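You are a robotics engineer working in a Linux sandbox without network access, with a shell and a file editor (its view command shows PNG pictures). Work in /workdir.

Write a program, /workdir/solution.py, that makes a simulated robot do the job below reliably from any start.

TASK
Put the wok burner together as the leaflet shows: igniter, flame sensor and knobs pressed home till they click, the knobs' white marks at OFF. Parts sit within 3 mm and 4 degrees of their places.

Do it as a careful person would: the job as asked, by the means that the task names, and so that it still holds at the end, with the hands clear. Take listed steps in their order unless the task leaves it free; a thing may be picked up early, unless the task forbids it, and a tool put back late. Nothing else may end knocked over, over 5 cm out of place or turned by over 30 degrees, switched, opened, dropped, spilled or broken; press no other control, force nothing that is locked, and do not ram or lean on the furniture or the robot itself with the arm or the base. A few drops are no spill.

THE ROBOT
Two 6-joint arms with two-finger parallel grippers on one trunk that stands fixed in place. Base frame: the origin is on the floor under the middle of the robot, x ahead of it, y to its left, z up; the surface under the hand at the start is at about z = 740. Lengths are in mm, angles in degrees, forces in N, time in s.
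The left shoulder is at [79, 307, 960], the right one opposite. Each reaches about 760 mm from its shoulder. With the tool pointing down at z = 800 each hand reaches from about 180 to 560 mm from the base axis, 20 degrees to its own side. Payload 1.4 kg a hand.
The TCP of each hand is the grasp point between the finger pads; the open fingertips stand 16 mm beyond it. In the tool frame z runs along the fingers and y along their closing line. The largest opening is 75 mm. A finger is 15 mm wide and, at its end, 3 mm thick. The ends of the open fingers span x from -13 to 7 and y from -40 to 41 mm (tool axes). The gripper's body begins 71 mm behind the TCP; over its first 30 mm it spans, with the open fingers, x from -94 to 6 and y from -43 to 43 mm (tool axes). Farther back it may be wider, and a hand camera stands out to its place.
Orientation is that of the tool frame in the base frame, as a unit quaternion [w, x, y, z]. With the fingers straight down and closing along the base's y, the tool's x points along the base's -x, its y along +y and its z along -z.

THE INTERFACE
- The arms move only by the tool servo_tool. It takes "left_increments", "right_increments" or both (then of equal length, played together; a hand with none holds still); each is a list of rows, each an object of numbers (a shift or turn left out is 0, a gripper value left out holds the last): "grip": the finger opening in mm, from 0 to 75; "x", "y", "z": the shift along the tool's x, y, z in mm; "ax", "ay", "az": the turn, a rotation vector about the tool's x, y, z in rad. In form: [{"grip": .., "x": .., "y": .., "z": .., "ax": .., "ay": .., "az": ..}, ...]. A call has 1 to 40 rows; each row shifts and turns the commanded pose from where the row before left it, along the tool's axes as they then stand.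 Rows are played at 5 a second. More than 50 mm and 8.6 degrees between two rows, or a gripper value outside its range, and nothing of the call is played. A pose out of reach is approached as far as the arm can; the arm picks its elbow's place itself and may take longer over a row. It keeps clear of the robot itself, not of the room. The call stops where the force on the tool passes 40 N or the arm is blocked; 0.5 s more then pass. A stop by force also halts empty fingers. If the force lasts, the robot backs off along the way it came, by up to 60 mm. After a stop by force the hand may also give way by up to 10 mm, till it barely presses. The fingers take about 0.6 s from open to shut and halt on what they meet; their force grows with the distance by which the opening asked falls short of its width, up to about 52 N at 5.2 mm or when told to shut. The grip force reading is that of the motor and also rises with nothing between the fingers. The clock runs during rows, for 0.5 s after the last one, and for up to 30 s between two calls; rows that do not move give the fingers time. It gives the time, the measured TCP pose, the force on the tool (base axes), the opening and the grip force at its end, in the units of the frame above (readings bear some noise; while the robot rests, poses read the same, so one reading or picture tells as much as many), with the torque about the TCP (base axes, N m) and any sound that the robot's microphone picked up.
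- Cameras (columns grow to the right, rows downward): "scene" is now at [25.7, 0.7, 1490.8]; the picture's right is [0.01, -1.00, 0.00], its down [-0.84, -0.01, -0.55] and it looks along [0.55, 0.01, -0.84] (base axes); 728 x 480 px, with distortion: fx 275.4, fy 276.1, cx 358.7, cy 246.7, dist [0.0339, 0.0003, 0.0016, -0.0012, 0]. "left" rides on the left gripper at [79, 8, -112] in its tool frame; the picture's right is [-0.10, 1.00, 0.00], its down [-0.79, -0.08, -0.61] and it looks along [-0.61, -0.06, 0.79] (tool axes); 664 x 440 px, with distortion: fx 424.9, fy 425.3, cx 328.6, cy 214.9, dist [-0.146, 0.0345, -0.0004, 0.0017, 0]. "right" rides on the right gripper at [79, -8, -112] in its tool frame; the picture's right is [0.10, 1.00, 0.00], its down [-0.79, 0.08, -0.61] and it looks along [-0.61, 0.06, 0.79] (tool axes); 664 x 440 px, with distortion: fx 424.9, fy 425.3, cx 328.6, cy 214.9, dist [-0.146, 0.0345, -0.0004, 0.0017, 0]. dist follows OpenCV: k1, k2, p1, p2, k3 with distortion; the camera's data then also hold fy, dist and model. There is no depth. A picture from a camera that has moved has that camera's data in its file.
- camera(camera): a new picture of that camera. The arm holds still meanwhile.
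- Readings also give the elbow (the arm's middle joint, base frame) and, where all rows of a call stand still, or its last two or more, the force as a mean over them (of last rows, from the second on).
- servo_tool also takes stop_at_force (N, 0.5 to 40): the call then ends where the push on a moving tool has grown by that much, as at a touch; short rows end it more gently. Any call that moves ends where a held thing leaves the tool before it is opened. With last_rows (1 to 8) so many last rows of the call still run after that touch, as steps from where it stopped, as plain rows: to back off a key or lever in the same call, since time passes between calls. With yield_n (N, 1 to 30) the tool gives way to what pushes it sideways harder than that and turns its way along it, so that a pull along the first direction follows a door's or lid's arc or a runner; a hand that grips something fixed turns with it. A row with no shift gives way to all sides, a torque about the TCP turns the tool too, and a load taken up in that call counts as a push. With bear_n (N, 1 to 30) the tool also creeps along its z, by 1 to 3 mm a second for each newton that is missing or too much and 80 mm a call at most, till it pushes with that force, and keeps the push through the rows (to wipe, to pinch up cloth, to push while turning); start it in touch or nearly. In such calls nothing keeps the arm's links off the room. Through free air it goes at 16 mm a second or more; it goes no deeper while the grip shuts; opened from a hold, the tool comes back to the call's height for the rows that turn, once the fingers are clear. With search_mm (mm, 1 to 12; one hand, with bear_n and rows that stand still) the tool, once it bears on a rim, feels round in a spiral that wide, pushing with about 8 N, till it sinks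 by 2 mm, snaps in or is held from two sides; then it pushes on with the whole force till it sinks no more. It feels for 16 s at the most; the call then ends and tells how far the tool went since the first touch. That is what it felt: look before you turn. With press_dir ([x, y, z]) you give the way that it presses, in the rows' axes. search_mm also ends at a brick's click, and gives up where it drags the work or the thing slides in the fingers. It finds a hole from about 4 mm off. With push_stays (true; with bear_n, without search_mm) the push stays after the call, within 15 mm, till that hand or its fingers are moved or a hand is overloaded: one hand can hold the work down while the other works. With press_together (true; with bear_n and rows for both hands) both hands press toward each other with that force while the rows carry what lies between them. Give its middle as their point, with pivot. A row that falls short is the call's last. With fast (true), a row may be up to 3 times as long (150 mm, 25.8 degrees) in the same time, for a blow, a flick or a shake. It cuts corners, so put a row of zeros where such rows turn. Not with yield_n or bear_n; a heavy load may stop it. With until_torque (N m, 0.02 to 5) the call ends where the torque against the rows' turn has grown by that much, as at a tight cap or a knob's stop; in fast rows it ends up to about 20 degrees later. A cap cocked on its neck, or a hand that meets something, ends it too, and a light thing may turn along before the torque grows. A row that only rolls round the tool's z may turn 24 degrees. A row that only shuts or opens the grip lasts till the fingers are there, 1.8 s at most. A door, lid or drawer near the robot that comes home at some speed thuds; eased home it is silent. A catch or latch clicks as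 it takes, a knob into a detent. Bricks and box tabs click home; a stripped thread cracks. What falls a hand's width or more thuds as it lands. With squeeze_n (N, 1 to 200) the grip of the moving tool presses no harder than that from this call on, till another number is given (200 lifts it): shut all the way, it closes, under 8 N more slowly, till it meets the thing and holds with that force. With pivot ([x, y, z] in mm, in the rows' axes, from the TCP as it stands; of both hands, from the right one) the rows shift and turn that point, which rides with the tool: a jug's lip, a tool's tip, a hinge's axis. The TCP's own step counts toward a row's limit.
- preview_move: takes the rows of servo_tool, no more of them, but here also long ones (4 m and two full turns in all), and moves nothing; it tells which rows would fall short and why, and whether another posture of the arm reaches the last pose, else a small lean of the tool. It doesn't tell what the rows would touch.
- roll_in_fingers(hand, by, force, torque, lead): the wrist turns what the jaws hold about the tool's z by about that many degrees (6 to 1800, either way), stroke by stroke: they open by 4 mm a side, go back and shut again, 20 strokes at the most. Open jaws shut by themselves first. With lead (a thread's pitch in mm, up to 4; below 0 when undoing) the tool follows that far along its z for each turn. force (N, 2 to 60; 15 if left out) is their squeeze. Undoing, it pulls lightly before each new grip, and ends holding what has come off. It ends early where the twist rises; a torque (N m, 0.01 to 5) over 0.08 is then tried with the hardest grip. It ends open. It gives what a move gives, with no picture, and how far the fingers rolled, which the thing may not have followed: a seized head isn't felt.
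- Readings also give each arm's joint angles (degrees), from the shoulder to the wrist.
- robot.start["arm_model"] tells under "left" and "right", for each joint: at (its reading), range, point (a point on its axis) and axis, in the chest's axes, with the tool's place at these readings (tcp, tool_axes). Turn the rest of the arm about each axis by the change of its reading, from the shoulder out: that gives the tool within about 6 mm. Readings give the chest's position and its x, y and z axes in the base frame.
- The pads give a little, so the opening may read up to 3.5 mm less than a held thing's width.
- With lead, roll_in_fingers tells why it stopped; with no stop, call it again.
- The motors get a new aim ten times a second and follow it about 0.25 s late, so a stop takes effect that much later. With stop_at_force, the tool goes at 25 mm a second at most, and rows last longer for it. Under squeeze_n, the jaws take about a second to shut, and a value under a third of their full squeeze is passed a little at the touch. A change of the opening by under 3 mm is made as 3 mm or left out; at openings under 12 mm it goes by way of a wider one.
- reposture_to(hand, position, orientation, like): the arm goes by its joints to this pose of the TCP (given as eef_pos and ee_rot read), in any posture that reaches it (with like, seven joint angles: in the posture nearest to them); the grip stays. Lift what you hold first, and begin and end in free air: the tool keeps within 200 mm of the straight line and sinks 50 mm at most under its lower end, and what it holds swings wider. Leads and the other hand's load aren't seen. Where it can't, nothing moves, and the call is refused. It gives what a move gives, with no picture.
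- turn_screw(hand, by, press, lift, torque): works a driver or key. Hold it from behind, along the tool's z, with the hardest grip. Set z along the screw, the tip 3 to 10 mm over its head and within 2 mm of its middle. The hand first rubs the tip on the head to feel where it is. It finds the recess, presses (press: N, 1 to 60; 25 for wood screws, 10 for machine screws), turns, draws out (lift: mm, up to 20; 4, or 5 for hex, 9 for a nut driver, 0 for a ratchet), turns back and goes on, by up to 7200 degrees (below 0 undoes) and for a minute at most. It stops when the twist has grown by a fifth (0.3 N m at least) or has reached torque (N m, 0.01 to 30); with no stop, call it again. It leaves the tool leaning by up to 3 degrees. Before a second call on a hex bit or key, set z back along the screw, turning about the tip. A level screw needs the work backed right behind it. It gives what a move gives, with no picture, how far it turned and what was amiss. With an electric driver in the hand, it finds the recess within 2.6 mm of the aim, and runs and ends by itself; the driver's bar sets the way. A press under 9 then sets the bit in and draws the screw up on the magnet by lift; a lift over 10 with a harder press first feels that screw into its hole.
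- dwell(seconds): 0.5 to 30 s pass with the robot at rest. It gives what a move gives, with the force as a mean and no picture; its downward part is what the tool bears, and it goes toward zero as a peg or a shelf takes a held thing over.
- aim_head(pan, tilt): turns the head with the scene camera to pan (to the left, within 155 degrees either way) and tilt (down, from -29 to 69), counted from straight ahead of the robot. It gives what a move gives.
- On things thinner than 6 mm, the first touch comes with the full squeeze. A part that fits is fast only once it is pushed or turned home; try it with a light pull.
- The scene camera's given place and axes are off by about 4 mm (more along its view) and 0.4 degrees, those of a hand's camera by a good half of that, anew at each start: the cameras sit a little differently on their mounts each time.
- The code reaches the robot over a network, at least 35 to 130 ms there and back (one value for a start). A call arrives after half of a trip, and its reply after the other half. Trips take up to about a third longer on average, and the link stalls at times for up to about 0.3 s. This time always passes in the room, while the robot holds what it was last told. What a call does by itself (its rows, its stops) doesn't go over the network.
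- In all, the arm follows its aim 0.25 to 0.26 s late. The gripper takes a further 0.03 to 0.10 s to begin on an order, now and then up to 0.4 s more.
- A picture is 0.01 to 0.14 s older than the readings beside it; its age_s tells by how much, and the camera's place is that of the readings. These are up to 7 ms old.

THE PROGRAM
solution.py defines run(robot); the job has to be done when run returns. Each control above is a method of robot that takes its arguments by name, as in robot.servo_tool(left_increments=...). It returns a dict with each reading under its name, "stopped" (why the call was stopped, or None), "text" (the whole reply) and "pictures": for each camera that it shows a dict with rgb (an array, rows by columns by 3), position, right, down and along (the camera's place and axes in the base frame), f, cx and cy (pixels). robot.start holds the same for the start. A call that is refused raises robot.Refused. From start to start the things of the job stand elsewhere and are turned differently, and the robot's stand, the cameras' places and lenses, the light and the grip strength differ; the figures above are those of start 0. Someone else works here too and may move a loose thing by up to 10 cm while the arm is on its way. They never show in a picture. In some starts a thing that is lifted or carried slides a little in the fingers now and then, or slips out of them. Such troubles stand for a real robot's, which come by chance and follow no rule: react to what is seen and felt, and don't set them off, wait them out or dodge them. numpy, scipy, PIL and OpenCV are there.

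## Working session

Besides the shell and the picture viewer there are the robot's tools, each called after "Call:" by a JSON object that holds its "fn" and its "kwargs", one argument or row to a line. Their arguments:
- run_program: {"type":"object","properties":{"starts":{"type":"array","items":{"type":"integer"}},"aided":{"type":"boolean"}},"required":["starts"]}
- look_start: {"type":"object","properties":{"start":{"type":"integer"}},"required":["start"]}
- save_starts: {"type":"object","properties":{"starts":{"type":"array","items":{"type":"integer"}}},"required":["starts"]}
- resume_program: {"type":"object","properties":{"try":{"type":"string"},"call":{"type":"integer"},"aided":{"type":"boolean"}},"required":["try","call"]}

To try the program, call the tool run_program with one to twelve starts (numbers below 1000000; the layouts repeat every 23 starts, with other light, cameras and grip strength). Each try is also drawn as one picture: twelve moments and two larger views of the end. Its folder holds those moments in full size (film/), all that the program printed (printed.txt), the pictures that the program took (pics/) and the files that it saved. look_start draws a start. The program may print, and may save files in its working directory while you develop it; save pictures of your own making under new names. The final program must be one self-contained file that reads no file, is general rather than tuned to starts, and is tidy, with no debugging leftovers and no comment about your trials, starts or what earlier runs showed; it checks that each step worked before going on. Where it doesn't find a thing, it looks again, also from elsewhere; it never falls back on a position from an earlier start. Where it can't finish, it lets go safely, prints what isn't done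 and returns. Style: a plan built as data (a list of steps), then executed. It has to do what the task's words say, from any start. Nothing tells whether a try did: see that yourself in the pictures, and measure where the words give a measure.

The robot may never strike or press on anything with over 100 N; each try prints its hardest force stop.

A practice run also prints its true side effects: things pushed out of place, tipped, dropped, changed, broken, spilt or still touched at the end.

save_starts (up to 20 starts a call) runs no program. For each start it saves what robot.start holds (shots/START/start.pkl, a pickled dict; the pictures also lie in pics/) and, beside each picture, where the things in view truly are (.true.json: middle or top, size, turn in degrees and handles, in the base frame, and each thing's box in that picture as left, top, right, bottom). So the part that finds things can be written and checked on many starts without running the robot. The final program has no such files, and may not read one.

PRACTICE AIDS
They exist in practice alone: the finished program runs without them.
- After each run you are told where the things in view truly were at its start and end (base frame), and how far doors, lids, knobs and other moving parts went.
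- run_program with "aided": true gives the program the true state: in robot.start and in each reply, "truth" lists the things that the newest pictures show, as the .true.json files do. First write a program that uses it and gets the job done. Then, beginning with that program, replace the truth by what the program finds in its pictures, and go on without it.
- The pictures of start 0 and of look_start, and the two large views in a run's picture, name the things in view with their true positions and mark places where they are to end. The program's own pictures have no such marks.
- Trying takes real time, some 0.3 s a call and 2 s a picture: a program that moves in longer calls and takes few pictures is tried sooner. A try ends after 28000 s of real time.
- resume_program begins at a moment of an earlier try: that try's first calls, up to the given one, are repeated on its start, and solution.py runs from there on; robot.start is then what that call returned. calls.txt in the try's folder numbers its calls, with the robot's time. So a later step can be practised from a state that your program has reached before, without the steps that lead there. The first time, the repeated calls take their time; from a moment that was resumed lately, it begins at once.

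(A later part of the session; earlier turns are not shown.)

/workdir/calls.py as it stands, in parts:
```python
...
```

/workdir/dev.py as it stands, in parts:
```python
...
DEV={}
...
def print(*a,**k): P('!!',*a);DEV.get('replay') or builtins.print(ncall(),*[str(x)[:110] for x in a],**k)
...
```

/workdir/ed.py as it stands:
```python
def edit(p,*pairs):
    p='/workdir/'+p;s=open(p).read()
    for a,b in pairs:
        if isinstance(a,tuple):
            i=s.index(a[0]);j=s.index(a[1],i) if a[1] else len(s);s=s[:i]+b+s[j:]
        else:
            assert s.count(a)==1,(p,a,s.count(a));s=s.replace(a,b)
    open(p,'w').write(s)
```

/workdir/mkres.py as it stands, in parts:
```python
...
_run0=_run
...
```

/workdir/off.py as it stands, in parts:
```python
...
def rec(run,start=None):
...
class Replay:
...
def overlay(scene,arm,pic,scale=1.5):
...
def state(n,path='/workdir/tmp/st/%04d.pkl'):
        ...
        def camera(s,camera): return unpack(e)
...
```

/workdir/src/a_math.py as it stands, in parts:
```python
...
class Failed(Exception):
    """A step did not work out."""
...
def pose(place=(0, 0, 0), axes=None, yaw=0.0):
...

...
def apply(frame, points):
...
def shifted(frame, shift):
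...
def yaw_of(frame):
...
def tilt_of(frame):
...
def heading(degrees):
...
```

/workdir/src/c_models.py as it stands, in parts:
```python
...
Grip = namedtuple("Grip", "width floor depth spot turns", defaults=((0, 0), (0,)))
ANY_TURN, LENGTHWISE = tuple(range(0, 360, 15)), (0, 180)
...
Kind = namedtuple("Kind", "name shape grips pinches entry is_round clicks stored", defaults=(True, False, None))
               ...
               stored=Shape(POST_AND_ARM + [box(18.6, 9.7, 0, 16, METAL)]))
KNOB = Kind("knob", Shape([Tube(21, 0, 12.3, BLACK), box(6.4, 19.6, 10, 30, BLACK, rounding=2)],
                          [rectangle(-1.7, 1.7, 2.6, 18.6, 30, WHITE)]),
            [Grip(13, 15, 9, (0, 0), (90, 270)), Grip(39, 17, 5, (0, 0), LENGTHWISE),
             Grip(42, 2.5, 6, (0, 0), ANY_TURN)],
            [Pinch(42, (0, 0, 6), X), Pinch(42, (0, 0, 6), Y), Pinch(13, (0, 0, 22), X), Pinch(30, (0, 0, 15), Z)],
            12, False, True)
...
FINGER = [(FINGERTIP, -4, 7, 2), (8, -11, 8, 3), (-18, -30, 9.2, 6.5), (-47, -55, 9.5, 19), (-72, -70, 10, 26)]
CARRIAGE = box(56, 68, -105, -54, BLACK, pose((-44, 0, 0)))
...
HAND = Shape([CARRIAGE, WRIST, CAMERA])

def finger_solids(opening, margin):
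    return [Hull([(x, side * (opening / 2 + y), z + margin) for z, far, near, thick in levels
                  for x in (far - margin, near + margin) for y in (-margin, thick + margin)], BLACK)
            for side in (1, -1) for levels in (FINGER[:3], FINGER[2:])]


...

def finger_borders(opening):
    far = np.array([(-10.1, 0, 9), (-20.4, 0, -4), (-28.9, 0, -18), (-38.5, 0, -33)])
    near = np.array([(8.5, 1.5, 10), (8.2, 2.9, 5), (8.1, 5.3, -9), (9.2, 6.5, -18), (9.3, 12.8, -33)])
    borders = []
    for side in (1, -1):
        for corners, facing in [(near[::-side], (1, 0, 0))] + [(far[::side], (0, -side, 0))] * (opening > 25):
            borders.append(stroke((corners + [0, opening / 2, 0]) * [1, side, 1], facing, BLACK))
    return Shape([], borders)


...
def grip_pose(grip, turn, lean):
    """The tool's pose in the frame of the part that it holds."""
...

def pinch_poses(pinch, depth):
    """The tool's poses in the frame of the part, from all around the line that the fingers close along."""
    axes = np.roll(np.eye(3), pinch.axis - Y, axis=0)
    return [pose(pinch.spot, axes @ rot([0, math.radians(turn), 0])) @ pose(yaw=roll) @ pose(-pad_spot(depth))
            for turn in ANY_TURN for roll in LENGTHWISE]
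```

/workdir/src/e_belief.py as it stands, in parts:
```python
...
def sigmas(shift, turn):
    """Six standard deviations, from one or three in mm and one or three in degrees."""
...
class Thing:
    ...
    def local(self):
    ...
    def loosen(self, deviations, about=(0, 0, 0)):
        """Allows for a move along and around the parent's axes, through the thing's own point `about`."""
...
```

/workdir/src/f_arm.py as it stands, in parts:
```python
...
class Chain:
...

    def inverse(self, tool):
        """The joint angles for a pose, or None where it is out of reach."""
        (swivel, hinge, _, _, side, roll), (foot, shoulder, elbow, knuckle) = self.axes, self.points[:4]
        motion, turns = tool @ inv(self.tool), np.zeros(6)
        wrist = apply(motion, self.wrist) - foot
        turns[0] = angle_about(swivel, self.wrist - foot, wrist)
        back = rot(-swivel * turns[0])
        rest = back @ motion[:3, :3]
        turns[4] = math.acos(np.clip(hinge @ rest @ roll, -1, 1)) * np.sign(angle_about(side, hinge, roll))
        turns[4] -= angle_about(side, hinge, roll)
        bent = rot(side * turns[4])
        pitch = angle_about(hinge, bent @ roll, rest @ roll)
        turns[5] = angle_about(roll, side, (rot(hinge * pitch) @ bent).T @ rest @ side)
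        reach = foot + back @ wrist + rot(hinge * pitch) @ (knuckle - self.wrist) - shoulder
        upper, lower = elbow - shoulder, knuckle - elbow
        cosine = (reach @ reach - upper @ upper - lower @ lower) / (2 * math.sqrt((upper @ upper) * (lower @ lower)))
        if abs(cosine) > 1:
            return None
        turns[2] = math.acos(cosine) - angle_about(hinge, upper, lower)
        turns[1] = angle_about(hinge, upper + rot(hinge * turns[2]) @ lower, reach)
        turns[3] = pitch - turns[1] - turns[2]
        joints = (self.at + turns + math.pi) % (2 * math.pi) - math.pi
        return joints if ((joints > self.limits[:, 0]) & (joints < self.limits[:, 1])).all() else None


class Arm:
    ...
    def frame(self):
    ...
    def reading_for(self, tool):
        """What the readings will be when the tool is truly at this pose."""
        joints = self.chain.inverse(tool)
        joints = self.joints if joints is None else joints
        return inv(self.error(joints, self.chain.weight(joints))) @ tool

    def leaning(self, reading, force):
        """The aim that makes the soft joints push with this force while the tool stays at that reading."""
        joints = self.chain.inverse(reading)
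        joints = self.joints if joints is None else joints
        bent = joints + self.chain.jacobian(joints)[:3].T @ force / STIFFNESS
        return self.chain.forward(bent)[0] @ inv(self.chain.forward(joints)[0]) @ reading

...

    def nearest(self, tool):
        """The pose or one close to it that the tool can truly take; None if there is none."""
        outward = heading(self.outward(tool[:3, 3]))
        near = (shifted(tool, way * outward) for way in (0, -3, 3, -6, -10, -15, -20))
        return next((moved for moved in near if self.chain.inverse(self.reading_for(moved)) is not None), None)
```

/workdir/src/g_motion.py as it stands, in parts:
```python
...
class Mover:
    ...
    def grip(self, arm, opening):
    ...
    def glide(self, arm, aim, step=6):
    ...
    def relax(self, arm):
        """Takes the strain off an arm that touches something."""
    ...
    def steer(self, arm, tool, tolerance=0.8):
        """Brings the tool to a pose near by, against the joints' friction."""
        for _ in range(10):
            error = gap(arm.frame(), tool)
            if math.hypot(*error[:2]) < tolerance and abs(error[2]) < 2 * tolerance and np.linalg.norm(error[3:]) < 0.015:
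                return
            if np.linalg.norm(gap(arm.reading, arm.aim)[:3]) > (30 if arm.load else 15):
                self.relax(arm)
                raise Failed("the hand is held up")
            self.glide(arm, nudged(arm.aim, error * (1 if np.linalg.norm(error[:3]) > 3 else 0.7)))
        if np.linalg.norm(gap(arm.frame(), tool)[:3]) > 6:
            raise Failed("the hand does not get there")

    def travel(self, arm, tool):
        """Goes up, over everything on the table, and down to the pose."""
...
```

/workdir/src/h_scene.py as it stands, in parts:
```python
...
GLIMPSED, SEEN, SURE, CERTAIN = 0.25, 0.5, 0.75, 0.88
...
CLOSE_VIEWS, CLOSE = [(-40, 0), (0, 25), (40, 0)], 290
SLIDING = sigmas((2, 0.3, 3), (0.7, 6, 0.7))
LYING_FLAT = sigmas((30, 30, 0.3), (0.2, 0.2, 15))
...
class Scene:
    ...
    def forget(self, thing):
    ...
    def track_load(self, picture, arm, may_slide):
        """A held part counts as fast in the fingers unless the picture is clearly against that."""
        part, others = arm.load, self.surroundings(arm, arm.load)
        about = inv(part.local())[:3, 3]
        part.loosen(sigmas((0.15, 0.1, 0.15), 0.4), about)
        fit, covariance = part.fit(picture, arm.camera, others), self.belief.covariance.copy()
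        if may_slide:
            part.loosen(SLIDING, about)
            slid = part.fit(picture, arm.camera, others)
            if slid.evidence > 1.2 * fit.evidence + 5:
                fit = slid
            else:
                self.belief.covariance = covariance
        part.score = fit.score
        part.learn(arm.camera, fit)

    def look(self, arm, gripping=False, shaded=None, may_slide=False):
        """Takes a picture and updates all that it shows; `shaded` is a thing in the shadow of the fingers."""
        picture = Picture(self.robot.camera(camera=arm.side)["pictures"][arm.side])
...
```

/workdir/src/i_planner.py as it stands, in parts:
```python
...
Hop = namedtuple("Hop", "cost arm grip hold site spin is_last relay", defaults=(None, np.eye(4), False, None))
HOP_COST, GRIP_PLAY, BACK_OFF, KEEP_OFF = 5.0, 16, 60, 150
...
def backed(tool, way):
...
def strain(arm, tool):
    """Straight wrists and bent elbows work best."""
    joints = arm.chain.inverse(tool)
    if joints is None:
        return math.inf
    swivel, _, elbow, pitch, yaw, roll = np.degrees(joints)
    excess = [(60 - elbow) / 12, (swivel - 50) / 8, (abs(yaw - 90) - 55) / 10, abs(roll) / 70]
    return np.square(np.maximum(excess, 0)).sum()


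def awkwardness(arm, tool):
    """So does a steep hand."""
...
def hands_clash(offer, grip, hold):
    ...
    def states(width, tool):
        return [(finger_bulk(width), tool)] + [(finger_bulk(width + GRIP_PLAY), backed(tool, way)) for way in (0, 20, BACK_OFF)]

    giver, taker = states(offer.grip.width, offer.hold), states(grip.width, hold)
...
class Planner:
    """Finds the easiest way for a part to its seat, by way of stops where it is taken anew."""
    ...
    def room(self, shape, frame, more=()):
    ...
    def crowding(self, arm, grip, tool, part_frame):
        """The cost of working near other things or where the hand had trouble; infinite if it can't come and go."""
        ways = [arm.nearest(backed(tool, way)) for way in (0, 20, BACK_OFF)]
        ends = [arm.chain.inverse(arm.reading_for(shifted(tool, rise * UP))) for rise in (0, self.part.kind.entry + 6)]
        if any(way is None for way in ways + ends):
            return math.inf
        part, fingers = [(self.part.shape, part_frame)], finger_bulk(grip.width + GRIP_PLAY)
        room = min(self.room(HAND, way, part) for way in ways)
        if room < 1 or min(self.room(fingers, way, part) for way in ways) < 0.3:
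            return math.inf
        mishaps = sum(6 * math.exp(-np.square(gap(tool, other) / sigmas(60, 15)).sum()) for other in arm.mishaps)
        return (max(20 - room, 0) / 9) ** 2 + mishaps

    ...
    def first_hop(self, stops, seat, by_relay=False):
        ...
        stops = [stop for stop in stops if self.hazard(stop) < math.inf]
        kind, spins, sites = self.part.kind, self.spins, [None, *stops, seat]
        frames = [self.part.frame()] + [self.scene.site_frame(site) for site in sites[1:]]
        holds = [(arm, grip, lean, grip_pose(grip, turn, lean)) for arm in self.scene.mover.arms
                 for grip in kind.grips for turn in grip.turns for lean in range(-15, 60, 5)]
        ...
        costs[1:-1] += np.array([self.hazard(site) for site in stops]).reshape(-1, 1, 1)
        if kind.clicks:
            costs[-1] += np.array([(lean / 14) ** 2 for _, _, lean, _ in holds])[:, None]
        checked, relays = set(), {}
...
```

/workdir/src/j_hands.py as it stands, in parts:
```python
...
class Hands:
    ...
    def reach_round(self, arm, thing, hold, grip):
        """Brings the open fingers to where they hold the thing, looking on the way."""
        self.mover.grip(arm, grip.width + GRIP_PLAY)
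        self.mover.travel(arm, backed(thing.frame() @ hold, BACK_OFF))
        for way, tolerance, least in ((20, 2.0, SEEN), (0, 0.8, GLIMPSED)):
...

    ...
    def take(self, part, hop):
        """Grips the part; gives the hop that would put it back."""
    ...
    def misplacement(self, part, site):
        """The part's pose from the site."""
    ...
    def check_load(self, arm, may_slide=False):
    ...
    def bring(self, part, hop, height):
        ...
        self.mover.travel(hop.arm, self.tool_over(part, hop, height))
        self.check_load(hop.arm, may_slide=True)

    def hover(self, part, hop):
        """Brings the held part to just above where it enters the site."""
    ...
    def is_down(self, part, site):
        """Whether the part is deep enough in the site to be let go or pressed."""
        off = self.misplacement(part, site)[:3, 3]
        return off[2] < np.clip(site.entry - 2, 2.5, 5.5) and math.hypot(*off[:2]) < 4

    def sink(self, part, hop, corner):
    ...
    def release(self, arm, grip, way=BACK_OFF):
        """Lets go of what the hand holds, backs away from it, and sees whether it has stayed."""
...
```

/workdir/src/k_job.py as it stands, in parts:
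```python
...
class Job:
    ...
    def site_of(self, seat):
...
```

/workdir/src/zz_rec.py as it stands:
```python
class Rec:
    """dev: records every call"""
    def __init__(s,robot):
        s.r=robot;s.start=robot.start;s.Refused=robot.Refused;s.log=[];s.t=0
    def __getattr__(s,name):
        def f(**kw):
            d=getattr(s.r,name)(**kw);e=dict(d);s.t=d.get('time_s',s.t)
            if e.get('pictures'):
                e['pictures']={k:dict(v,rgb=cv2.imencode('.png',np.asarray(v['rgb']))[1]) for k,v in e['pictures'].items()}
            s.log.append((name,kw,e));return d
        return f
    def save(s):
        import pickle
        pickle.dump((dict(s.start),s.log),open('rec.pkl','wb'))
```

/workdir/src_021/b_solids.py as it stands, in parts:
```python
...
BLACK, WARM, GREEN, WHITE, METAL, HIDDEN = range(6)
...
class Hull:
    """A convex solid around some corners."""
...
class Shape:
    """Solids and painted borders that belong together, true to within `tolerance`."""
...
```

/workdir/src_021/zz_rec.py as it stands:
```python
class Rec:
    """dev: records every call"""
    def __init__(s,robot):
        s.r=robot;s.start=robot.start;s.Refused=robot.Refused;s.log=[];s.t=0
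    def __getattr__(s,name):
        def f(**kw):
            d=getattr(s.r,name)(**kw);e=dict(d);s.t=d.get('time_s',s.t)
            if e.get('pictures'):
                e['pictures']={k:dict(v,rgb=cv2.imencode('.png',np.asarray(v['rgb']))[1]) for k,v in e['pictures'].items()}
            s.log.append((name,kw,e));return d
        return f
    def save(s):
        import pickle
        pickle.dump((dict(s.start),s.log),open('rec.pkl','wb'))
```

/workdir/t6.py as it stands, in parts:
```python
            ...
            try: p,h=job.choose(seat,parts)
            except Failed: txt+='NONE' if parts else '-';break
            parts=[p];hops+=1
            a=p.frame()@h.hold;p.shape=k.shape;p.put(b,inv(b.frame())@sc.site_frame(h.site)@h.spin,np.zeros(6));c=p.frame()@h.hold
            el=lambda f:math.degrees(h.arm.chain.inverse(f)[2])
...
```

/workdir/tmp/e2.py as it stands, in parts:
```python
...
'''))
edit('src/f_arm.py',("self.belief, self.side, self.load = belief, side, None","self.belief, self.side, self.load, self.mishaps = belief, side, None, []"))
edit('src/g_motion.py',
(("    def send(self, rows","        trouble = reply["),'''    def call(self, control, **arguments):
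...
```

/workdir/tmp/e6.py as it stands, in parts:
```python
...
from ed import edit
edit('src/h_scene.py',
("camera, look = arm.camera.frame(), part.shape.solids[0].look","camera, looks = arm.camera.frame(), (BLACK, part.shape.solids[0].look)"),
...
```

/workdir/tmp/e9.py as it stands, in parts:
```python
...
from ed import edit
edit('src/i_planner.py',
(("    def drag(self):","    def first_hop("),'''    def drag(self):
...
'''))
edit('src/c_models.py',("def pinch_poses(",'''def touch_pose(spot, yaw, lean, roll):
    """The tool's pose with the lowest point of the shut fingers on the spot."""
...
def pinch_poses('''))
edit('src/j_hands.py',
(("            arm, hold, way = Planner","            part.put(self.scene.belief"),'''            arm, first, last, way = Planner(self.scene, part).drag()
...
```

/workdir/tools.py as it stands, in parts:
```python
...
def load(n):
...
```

View /workdir/tmp/a.png

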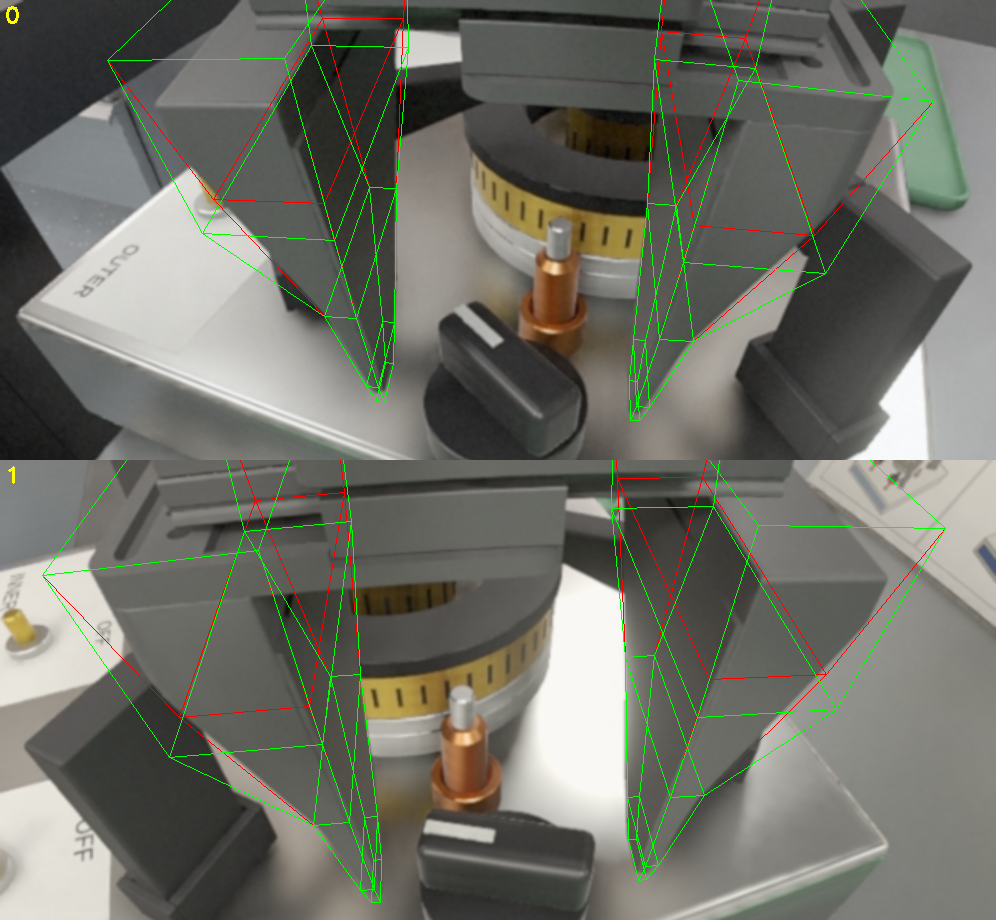

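```bash
cd /workdir && python - <<'E'
from ed import edit
edit('src/f_arm.py',
('''    def inverse(self, tool):
        """The joint angles for a pose, or None where it is out of reach."""
''','''    def angles(self, tool):
        """The joint angles for a pose, whatever their limits; the arm stretches towards one that is too far."""
'''),
('''        if abs(cosine) > 1:
            return None
        turns[2] = math.acos(cosine)''','''        turns[2] = math.acos(np.clip(cosine, -1, 1))'''),
('''        joints = (self.at + turns + math.pi) % (2 * math.pi) - math.pi
''','''        return (self.at + turns + math.pi) % (2 * math.pi) - math.pi

    def inverse(self, tool):
        """The joint angles for a pose, or None where it is out of reach."""
        joints = self.angles(tool)
'''),
('''        joints = self.chain.inverse(tool)
        joints = self.joints if joints is None else joints
''','''        joints = self.chain.angles(tool)
'''),
('''        joints = self.chain.inverse(reading)
        joints = self.joints if joints is None else joints
''','''        joints = self.chain.angles(reading)
'''),
(('    def nearest(self, tool):',None),'''    def nearest(self, tool):
        """The pose that the tool can truly take, or one close by but hardly sideways of it; None if there is none."""
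        outward = heading(self.outward(tool[:3, 3]))
        near = (shifted(tool, way * outward) for way in (0, -3, 3, -6, -10, -15, -20) if abs(way * outward @ tool[:3, 1]) < 5)
        return next((moved for moved in near if self.chain.inverse(self.reading_for(moved)) is not None), None)


'''))
edit('src/g_motion.py',
('''                self.relax(arm)
                raise Failed("the hand is held up")
''','''                self.relax(arm)
                break
'''),
('''> 6:
            raise Failed("the hand does not get there")''','''> 5:
            raise Failed("the hand is held up")'''))
edit('src/i_planner.py',('swivel, _, elbow, pitch, yaw, roll','swivel, _, elbow, _, yaw, roll'),
('for way in (0, 20, BACK_OFF)]\n        ends','for way in (0, 20, BACK_OFF + 5)]\n        ends'),
('''        room = min(self.room(HAND, way, part) for way in ways)
        if room < 1 or min(self.room(fingers, way, part) for way in ways) < 0.3:
            return math.inf
''','''        hand_room, finger_room = (min(self.room(shape, way, part) for way in ways) for shape in (HAND, fingers))
        if hand_room < 1 or finger_room < 0.3:
            return math.inf
'''),
('(max(20 - room, 0) / 9) ** 2 + mishaps','(max(20 - hand_room, 0) / 9) ** 2 + max(2 - finger_room, 0) ** 2 + mishaps'))
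edit('src/j_hands.py',
(('        self.mover.grip(arm, grip.width + GRIP_PLAY)\n        self.mover.travel(arm, backed(thing','    def pinch'),'''        def tool_at(way):
            tool = backed(thing.frame() @ hold, way)
            return tool if arm.nearest(tool) is None else arm.nearest(tool)

        self.mover.grip(arm, grip.width + GRIP_PLAY)
        self.mover.travel(arm, tool_at(BACK_OFF))
        for way, tolerance, least in ((20, 2.0, SEEN), (0, 0.8, GLIMPSED)):
            self.scene.look(arm, shaded=None if way else thing)
            if (thing.score or 0) < least and not isinstance(thing.parent, Arm):
                self.scene.forget(thing)
                raise Failed("it is not where it was")
            self.mover.steer(arm, tool_at(way), tolerance)

'''))
edit('src/c_models.py',
(('def finger_solids','def finger_borders'),'''def finger_solids(opening, margins):
    levels = [[(x, opening / 2 + y, z + margin) for x in (far - margin, near + margin) for y in (-margin, thick + margin)]
              for (z, far, near, thick), margin in zip(FINGER, margins)]
    return [Hull(np.vstack(piece) * (1, side, 1), BLACK) for side in (1, -1) for piece in (levels[:3], levels[2:])]


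@functools.lru_cache(None)
def finger_bulk(opening):
    """The room that the fingers need."""
    return Shape(finger_solids(opening, (0, 0, 0, 5, 5)))


@functools.lru_cache(None)
def hand_shadow(opening):
    """What the hand hides from its own camera."""
    return Shape(finger_solids(opening, [1.2] * len(FINGER)) + [CARRIAGE])


'''))
edit('src/h_scene.py',
(('        if may_slide:\n','        part.score = fit.score\n        part.learn'),'''        if may_slide:
            anchor, down, slides = part.anchor, -arm.frame()[2, :3] * (1, 0, 1), []
            part.loosen(SLIDING, about)
            for way in SLIDES:
                part.anchor = shifted(anchor, way * down)
                slides.append((part.fit(picture, arm.camera, others), part.anchor))
            slid, part.anchor = max(slides, key=lambda slide: slide[0].evidence)
            if slid.evidence > 1.2 * fit.evidence + 5:
                fit = slid
            else:
                part.anchor, self.belief.covariance = anchor, covariance
'''),
('SLIDING = sigmas((2, 0.3, 3), (0.7, 6, 0.7))','SLIDING, SLIDES = sigmas((2, 0.3, 3), (0.7, 6, 0.7)), (0, 7, 14, 21)'))
E
head -20 src/b_solids.py >/dev/null; cat > t12.py <<'E'
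from off import *
for n in (276,290):
    sc,arm,gr=state(n,'/workdir/tmp/s50_%d.pkl');t=time.time();b=arm.load.local().copy();pic=sc.look(arm,may_slide=True)
    print(n,b[:3,3],'->',arm.load.local()[:3,3],'score',arm.load.score,'tilt',tilt_of(arm.load.frame()),'z',apply(arm.load.frame(),arm.load.shape.middle),time.time()-t)
    cv2.imwrite(f'tmp/ov/{n:04d}.png',overlay(sc,arm,pic,2)[:,:,::-1])
E
python t12.py; python ov.py 2 0.8 400,200,1000,880 276 290
```

```text
276 [ 8.   -0.77 62.59] -> [20.8  -0.33 76.89] score 0.9523809523809523 tilt 4.1282158317934705 z [480.05  62.7  870.72] 0.831859827041626
290 [-0.96  0.1  71.93] -> [12.69 -0.26 82.65] score 0.8164731612530953 tilt 11.170359681218372 z [ 526.83 -312.45  838.16] 0.7424023151397705
```

View /workdir/tmp/a.png

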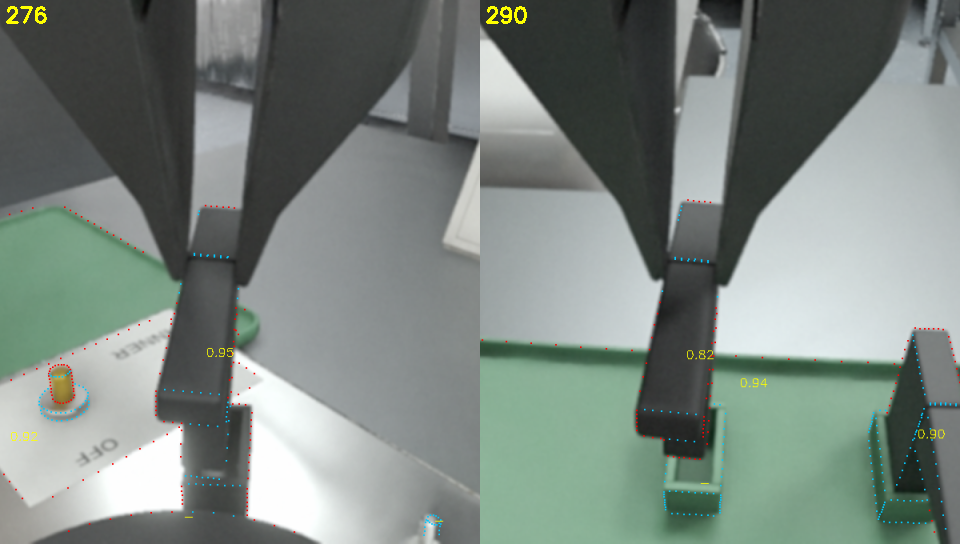

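```bash
cd /workdir && (timeout 550 python rp.py 25 51 466 503 | grep "load\|TAKE\|held" | cut -c1-120; python - <<'E'
from off import *
s,log=rec(25,51)[:2]
for f in sorted(glob.glob('tmp/st/0*.pkl')):
    n=int(f[-8:-4]);sc,arm,gr=state(n)
    if not arm.load or n not in (468,469,481,502): continue
    b=arm.load.local().copy();pic=sc.look(arm,may_slide=True)
    t=[(t['centre'],t['tilt']) for t in log[n-1][2]['truth'] if 'support' in t['name'] and np.linalg.norm(t['centre']-arm.frame()[:3,3])<70]
    print(n,b[:3,3],'->',arm.load.local()[:3,3],'score %.2f'%arm.load.score,'tilt %.1f'%tilt_of(arm.load.frame()),'c',apply(arm.load.frame(),arm.load.shape.middle),t)
E
) & cat pl.sh; python t6.py 0 1 2 3 4 5 6 7 > tmp/pl1.txt 2>&1; wait; cat tmp/pl1.txt
```

```text
export OMP_NUM_THREADS=1 OPENBLAS_NUM_THREADS=1
(python t6.py 0 2 4 6 10 12 14 16 18 20 22 > tmp/o1.txt & python t6.py 1 3 5 7 9 11 13 15 17 19 21 > tmp/o2.txt; wait); sort -n tmp/o1.txt tmp/o2.txt
455    0 TAKE panrt [ 531. -197.  744.] right w 12 lean 15 last [ 74. -44.  70.] cost 7
465  774   held: opening 11.7 vs plan [0.8 0.1 1.3] tilt 0.7 yaw 0.3
468  782    load [30.7  0.  52.4] open 11.7 off [ 9.6 -2.6 61.9] tilt 7.0 yaw 0.1
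471  786    load [30.7 -0.  52.3] open 11.7 off [ 4.2 -2.2 28.7] tilt 5.2 yaw -0.1
481  802    load [34.1 -0.  54.4] open 11.7 off [ 8.1 -2.  62.3] tilt 8.3 yaw -0.7
484  806    load [34.   0.1 54.9] open 11.7 off [ 3.6  4.1 27.5] tilt 5.4 yaw 0.1
499  827    load [33.9  0.5 55.1] open 11.7 off [-1.8  3.7 19.7] tilt 1.1 yaw 0.5
502  831    load [35.3  0.3 60. ] open 11.7 off [-0.5 -5.  49. ] tilt 3.8 yaw -0.2
468 [30.81 -0.08 52.3 ] -> [31.8   0.28 61.45] score 0.93 tilt 6.4 c [396.64   7.09 894.86] [([397.0, -4.0, 891.0], 7)]
481 [30.71 -0.02 52.32] -> [32.07  0.24 59.82] score 0.94 tilt 3.0 c [ 526.09 -179.12  833.6 ] [([521.0, -194.0, 829.0], 5)]
502 [33.9   0.47 55.08] -> [34.96  0.4  61.15] score 0.87 tilt 4.6 c [ 522.46 -176.34  826.51] [([517.0, -192.0, 825.0], 5)]
Traceback (most recent call last):
  File "/workdir/t6.py", line 38, in <module>
    a=p.frame()@h.hold;p.shape=k.shape;p.put(b,inv(b.frame())@sc.site_frame(h.site)@h.spin,np.zeros(6));c=p.frame()@h.hold
                ^^^^^^
AttributeError: 'NoneType' object has no attribute 'hold'
```

```bash
cd /workdir && python - <<'E'
from ed import edit
edit('t6.py',("            parts=[p];hops+=1\n","            if not h: txt+='NOROUTE';break\n            parts=[p];hops+=1\n"))
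E
timeout 570 bash pl.sh
```

```text
Traceback (most recent call last):
  File "/workdir/t6.py", line 35, in <module>
    try: p,h=job.choose(seat,parts)
             ~~~~~~~~~~^^^^^^^^^^^^
  File "/workdir/src/k_job.py", line 56, in choose
    return min(options, key=lambda option: option[1].cost if option[1] else math.inf)
ValueError: min() iterable argument is empty
```

```bash
cd /workdir; pkill -f t6.py; python - <<'E'
from ed import edit
edit('t6.py',("except Failed: txt+=","except (Failed,ValueError): txt+="))
E
cat tmp/o1.txt tmp/o2.txt | head -5; (bash pl.sh > tmp/pl.txt 2>&1 &) ; sleep 400; sort -n tmp/o1.txt tmp/o2.txt
```

```text
0 -46 55s 11 R30 R25 R5 R5 k:NOROUTE k:NOROUTE
2 6 83s 15 R35 R5F108,30L35 R5F108,30L30 R5 k:R25 k:R40
4 50 102s 16 R30 R15 R5F0,122L25 R15 k:R35F0,-110L10 k:R50F0,122L20
6 106 91s 16 L35 R15>L20 R15>L15 R15 k:R20 k:R50F108,30L10
10 54 86s 16 igr:R35>L5 R40 R10F108,30L35 R15>L15 R5 k:R5(p34) k:R20
0 -46 43s 11 R30 R25 R5 R5 k:NOROUTE k:NOROUTE
1 5 51s 13 R25 R15 R10 R5 k:R10 k:R30
2 6 50s 15 R35 R5F108,30L35 R5F108,30L30 R5 k:R25 k:R40
3 6 60s 16 R35 R5F108,30L35 R5F108,30L30 R5 k:R25F108,30R5 k:R40
4 50 71s 16 R30 R15 R5F0,122L25 R15 k:R35F0,-110L10 k:R50F0,122L20
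5 56 85s 18 igr:R35>L5 R40 R15F108,30L35 R15>L15 R15 k:R25F108,30R10 k:R45F108,30R15
6 106 61s 16 L35 R15>L20 R15>L15 R15 k:R20 k:R50F108,30L10
7 48 70s 16 R35(e35) R15F108,30L35 R15>L15 R15 k:R25 k:R45F108,30R10
9 52 66s 17 igr:R35>L5 R40 R15F108,30L35 R15>L15 R15 k:R25 k:R40F108,30R10
10 54 58s 16 igr:R35>L5 R40 R10F108,30L35 R15>L15 R5 k:R5(p34) k:R20
12 0 45s 14 R35 R35(e43) R15F108,30L30 R15 k:R35F108,30R5 k:-
```

```bash
cd /workdir && pkill -f t6.py; for s in 46 50 51 55 60 68; do echo "== $s"; awk '/TAKE knoob.*last/{on=1} on&&/load|HEARD|released|put ->/{print} /released/{on=0}' runs/025_start$s/log.txt | sed -E 's/ +/ /g; s/\[ /[/g' | awk '{l[NR]=$0} END{for(i=1;i<=NR;i++) if(l[i]~/released|put ->/ || l[i+1]~/HEARD/) print l[i]}' | cut -c1-110; python - <<E
from off import *
s,log=rec(25,$s)[:2]
print('base',[t['yaw'] for t in log[-60][2]['truth']+log[-80][2]['truth']+log[-100][2]['truth'] if 'base' in t['name']])
E
done
```

```text
== 46
461 760 load [9.5 0.6 32.3] open 39.3 off [-0.6 0.2 3.9] tilt 0.4 yaw 0.4
464 767 put -> None [-1.8 -1.6 0.2] tilt 0.5 yaw 0.4
469 773 released [-0.4 -0.1 -0.4] tilt 0.7 yaw -1.5 TRUE [319 14 829] y-95 t0
555 988 load [-3.4 0.4 30.2] open 13.3 off [0.1 0.3 2.6] tilt 0.2 yaw -0.3
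560 995 put -> None [1.1 0.3 0.4] tilt 1.8 yaw -0.1
565 1000 released [0.1 0.1 0. ] tilt 0.1 yaw -0.3 TRUE [314 -96 829] y-93 t0
base [-92.0, -92.0, -92.0]
== 50
548 977 load [0.1 -0. 18.6] open 40.6 off [-0.5 0.1 1.6] tilt 0.4 yaw 0.1
551 983 put -> None [-0.8 0.2 -1.4] tilt 0.8 yaw 0.3
556 988 released [-0.5 -0.3 -0.8] tilt 1.0 yaw -0.8 TRUE [488 157 829] y179 t0
604 1108 load [-1.6 0. 32.1] open 38.9 off [-0.3 -0. 1. ] tilt 0.3 yaw 0.3
608 1113 put -> None [0.3 -0.2 -0.1] tilt 0.6 yaw 0.2
613 1119 released [-0.1 -0.3 -0.1] tilt 0.3 yaw 0.2 TRUE [378 157 829] y179 t0
base [180.0, 180.0, 180.0]
== 51
647 1092 released [0. 0.9 0.3] tilt 0.4 yaw 1.3 TRUE [457 -52 825] y59 t0
664 1133 released [0.1 0.8 0.3] tilt 0.6 yaw 1.1 TRUE [457 -52 825] y59 t0
682 1185 load [0.1 0.3 17.2] open 39.9 off [-0.4 -0. 1.7] tilt 0.4 yaw 0.1
686 1193 put -> None [-0.3 -0.2 -0.1] tilt 0.4 yaw 0.2
691 1199 released [-0.2 0.2 0.3] tilt 0.1 yaw -0.4 TRUE [324 115 829] y-92 t0
718 1273 load [6.4 -0. 20.1] open 40.8 off [-0.1 0.4 1.4] tilt 0.5 yaw -0.5
722 1279 put -> None [-0.1 -0. 0.3] tilt 0.8 yaw 0.4
727 1285 released [0.1 0.9 0.7] tilt 0.6 yaw 0.7 TRUE [320 5 829] y-92 t0
base [-92.0, -92.0, -92.0]
== 55
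625 1099 load [5.6 0.5 19.4] open 39.7 off [-0.1 0.8 1.4] tilt 0.4 yaw -0.2
628 1106 put -> None [-1. -0.3 0.7] tilt 1.8 yaw -0.1
633 1111 released [0.2 1.1 -0.2] tilt 2.4 yaw -2.3 TRUE [330 114 829] y-93 t0
683 1210 load [3.1 0.4 35.3] open 39.1 off [-1. -0.1 0. ] tilt 0.3 yaw -0.0
686 1215 put -> None [-3. -0.7 -1.8] tilt 0.6 yaw 0.3
691 1220 released [-1. 0.1 -1.5] tilt 0.8 yaw -0.7 TRUE [324 4 829] y-94 t0
base [-93.0, -93.0, -93.0]
== 60
589 1010 load [1. 0.3 17.6] open 39.8 off [0.3 1.9 12.7] tilt 0.8 yaw -0.2
595 1020 put -> None [-0. -0.5 1.2] tilt 0.4 yaw -0.2
601 1026 released [-0.1 -0.5 0.7] tilt 1.2 yaw -1.1 TRUE [336 108 829] y-91 t0
672 1172 load [4.4 0.2 34.9] open 39.0 off [-0.7 0.2 1. ] tilt 0.2 yaw -0.2
676 1178 put -> None [-1.1 0.1 -0.6] tilt 0.5 yaw 0.2
681 1184 released [-0.2 -0. -0.3] tilt 0.7 yaw -0.7 TRUE [332 -2 829] y-93 t0
base [-92.0, -92.0, -92.0]
== 68
490 862 load [2.7 0.4 18.9] open 40.7 off [0.6 0.6 1. ] tilt 0.5 yaw -0.1
494 871 put -> None [0.8 0.5 -0. ] tilt 0.6 yaw 0.0
499 876 released [0.3 0.1 0.2] tilt 0.5 yaw -0.9 TRUE [490 -58 829] y-1 t0
521 926 load [11.3 0.3 32.5] open 39.2 off [1.1 0.1 1.1] tilt 0.0 yaw 0.4
525 934 put -> None [0.7 0.6 0.2] tilt 0.5 yaw 0.2
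530 940 released [0.3 -0. 0. ] tilt 0.2 yaw 1.1 TRUE [380 -57 829] y2 t0
base [0.0, 0.0, 0.0]
```

```bash
cd /workdir; ls runs/025_start46/job_*; ls runs/023_start0/job_*; cat x_drop.py | head -20
```

```text
runs/025_start46/job_0080.pkl
runs/025_start46/job_0111.pkl
runs/025_start46/job_0138.pkl
runs/025_start46/job_0172.pkl
runs/025_start46/job_0196.pkl
runs/025_start46/job_0223.pkl
runs/025_start46/job_0255.pkl
runs/025_start46/job_0293.pkl
runs/025_start46/job_0328.pkl
runs/025_start46/job_0359.pkl
runs/025_start46/job_0392.pkl
runs/025_start46/job_0438.pkl
runs/025_start46/job_0469.pkl
runs/025_start46/job_0565.pkl
runs/023_start0/job_0077.pkl
runs/023_start0/job_0106.pkl
runs/023_start0/job_0284.pkl
runs/023_start0/job_0431.pkl
QUIET=True
def _run(rec):
    job=Job(rec);job.survey();sc=job.scene;mv=job.mover;H=job.hands;rng=np.random.default_rng(int(abs(rec.start['left_eef_pos'][0])*10))
    try: sc.find([p for p in sc.parts if p.kind is KNOB])
    except Failed: pass
    todo=[p for k in (INNER_CAP,INNER_CROWN,CAP_RING,IGNITER,SENSOR,KNOB,SUPPORT) for p in [p for p in sc.parts if p.kind is k and p in sc.things][:2]]
    for p in todo:
        try:
            here=p.frame();tray=min(sc.trays,key=lambda t:abs(t.frame()[1,3]-here[1,3]))
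            site=Site(tray,inv(pose(tray.frame()[:3,3],sc.base.frame()[:3,:3]))@here,p.kind.entry)
            hop=Planner(sc,p).first_hop([],site)
            if not hop: continue
            arm=hop.arm;DEV.pop('part',0)
            try:
                H.take(p,hop);mv.glide(arm,shifted(arm.aim,(p.kind.entry+10)*UP),5)
                place=np.array([np.clip(here[0,3],440,540),np.clip(here[1,3],tray.frame()[1,3]-60,tray.frame()[1,3]+60),TABLE+100])
                if p.kind is SUPPORT: tool=shifted(arm.frame(),np.array([0,rng.choice([-25,25]),45]))
                else: tool=tool_pose(place+(40*UP if p.kind in(INNER_CAP,CAP_RING,INNER_CROWN) else 0),arm.outward(place),rng.uniform(100,125) if p.kind in(INNER_CAP,CAP_RING,INNER_CROWN) else rng.uniform(50,80))
                mv.travel(arm,tool)
            finally:
```

```bash
cd /workdir && cat > x_turn.py <<'E'

def experiment(job):
    sc,H,mv=job.scene,job.hands,job.mover
    part,seat=job.fitted[0];site=job.site_of(seat)
    def say(tag):
        d=DEV['rec'].log[-1][2];print(tag,'est %.1f'%yaw_of(H.misplacement(part,site)),[(t['yaw'],t['centre'][2]) for t in d.get('truth') or [] if ('knob' in t['name'] or 'base' in t['name']) and t['centre'][0]<500],d.get('left_wrist_torque'),d.get('heard'))
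    arm=mv.arms[0];grip=KNOB.grips[0]
    hold=min((grip_pose(grip,t,l) for t in grip.turns for l in (0,5,10)),key=lambda h:awkwardness(arm,part.frame()@h))
    hop=Hop(0,arm,grip,hold,site);DEV.update(hop=hop,part=part)
    for turn in (10,-10):
        part.loosen(sigmas(0.3,(0.2,0.2,5)))
        H.take(part,hop);say('held')
        c=part.frame()[:3,3];start=arm.aim
        for k in (0.5,1):
            T=pose(c)@pose(yaw=turn*k)@pose(-c)@start;mv.glide(arm,T,3);say('turned %.0f'%(turn*k))
        H.release(arm,grip);part.loosen(sigmas(0.3,(0.2,0.2,5)));sc.look(arm);say('released')
E
python mkres.py runs/023_start0/job_0106.pkl x_turn.py
```

```text
(no output)
```

Call:
{"fn": "resume_program", "kwargs": {
  "try": "023_start0",
  "call": 106,
  "aided": true
}}

```text
start 0: the program ran to its end; ended at 275 s after 42 calls; force stops 0; side effects: none; picture: runs/026_start0/film.png
truly, at the start (base frame, mm): wok burner base middle [607.0, -52.0, 783.0], turned -99.0 degrees; burner body middle [580.0, 212.0, 762.0], turned -89.0 degrees; outer crown middle [420.0, 209.0, 752.0], turned -89.0 degrees; outer cap ring middle [497.0, 333.0, 750.0], turned -89.0 degrees; inner crown middle [607.0, 347.0, 758.0], turned -89.0 degrees; inner cap middle [382.0, 343.0, 751.0], turned -89.0 degrees; pan support middle [449.0, -300.0, 777.0], turned -91.0 degrees; pan support middle [448.0, -419.0, 777.0], turned -91.0 degrees; pan support middle [524.0, -300.0, 777.0], turned -91.0 degrees; pan support middle [523.0, -420.0, 777.0], turned -91.0 degrees; igniter pin middle [379.0, -296.0, 765.0], turned -91.0 degrees; flame sensor middle [378.0, -396.0, 765.0], turned -91.0 degrees; gas knob middle [787.0, -281.0, 755.0], turned 121.0 degrees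; burner parts tray middle [483.0, -357.0, 750.0], turned -91.0 degrees; burner parts tray middle [494.0, 265.0, 745.0], turned -89.0 degrees
truly, at the end (base frame, mm): wok burner base middle [428.0, -45.0, 783.0], turned -92.0 degrees; burner body middle [580.0, 212.0, 762.0], turned -89.0 degrees; outer crown middle [420.0, 209.0, 752.0], turned -89.0 degrees; outer cap ring middle [497.0, 333.0, 750.0], turned -89.0 degrees; inner crown middle [607.0, 347.0, 758.0], turned -89.0 degrees; inner cap middle [382.0, 343.0, 751.0], turned -89.0 degrees; pan support middle [449.0, -300.0, 777.0], turned -91.0 degrees; pan support middle [448.0, -420.0, 777.0], turned -91.0 degrees; pan support middle [524.0, -300.0, 777.0], turned -91.0 degrees; pan support middle [523.0, -420.0, 777.0], turned -91.0 degrees; igniter pin middle [379.0, -296.0, 765.0], turned -91.0 degrees; flame sensor middle [378.0, -396.0, 765.0], turned -91.0 degrees; gas knob middle [787.0, -281.0, 755.0], turned 121.0 degrees; gas knob middle [320.0, 13.0, 829.0], turned -95.0 degrees; burner parts tray middle [483.0, -357.0, 750.0], turned -91.0 degrees; burner parts tray middle [494.0, 265.0, 745.0], turned -89.0 degrees
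116 held est -2.5 [(-92.0, 783.0), (-95.0, 829.0)] None None
117 turned 5 est -2.2 [(-92.0, 783.0), (-94.0, 829.0)] [-0.25, -0.23, -0.89] None
118 turned 10 est -0.8 [(-92.0, 783.0), (-94.0, 829.0)] [-0.45, -0.35, -1.38] None
124 released est -4.7 [(-92.0, 783.0), (-95.0, 829.0)] None None
139 held est -3.8 [(-92.0, 783.0), (-95.0, 829.0)] None None
140 turned -5 est -4.1 [(-92.0, 783.0), (-95.0, 829.0)] [0.41, -0.08, 0.79] None
141 turned -10 est -5.4 [(-92.0, 783.0), (-95.0, 829.0)] [0.47, 0.02, 1.37] None
147 released est -1.9 [(-92.0, 783.0), (-95.0, 829.0)] None None
```

```bash
cd /workdir && python - <<'E'
from ed import edit
edit('src/c_models.py',
('KNOB = Kind("knob"','BAR_ENDS = Grip(39, 17, 5, (0, 0), LENGTHWISE)\nKNOB = Kind("knob"'),
('''            [Grip(13, 15, 9, (0, 0), (90, 270)), Grip(39, 17, 5, (0, 0), LENGTHWISE),
             Grip(42, 2.5, 6, (0, 0), ANY_TURN)],''','''            [Grip(13, 15, 9, (0, 0), (90, 270)), BAR_ENDS, Grip(42, 2.5, 6, (0, 0), ANY_TURN)],'''))
edit('src/i_planner.py',
('''        if kind.clicks:
            costs[-1] += np.array([(lean / 14) ** 2 for _, _, lean, _ in holds])[:, None]''','''        if kind.clicks:  # it takes a straight push, and a grip that tells the knob's turn exactly
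            costs[-1] += np.array([(lean / 14) ** 2 + 15 * (grip is BAR_ENDS) for _, grip, lean, _ in holds])[:, None]'''))
edit('src/j_hands.py',
('''        self.check_load(hop.arm, may_slide=True)
''','''        self.check_load(hop.arm, may_slide=True)
        part.has_clicked = False
'''),
('''        """Whether the part is deep enough in the site to be let go or pressed."""
        off = self.misplacement(part, site)[:3, 3]
        return off[2] < np.clip(site.entry - 2, 2.5, 5.5) and math.hypot(*off[:2]) < 4
''','''        """Whether the part is deep and straight enough in the site to be let go or pressed."""
        off = self.misplacement(part, site)
        is_askew = part.kind is KNOB and site.entry and abs(yaw_of(off)) > 2.5
        return off[2, 3] < np.clip(site.entry - 2, 2.5, 5.5) and math.hypot(*off[:2, 3]) < 4 and not is_askew
'''))
E
bash mk.sh
```

```text
(no output)
```

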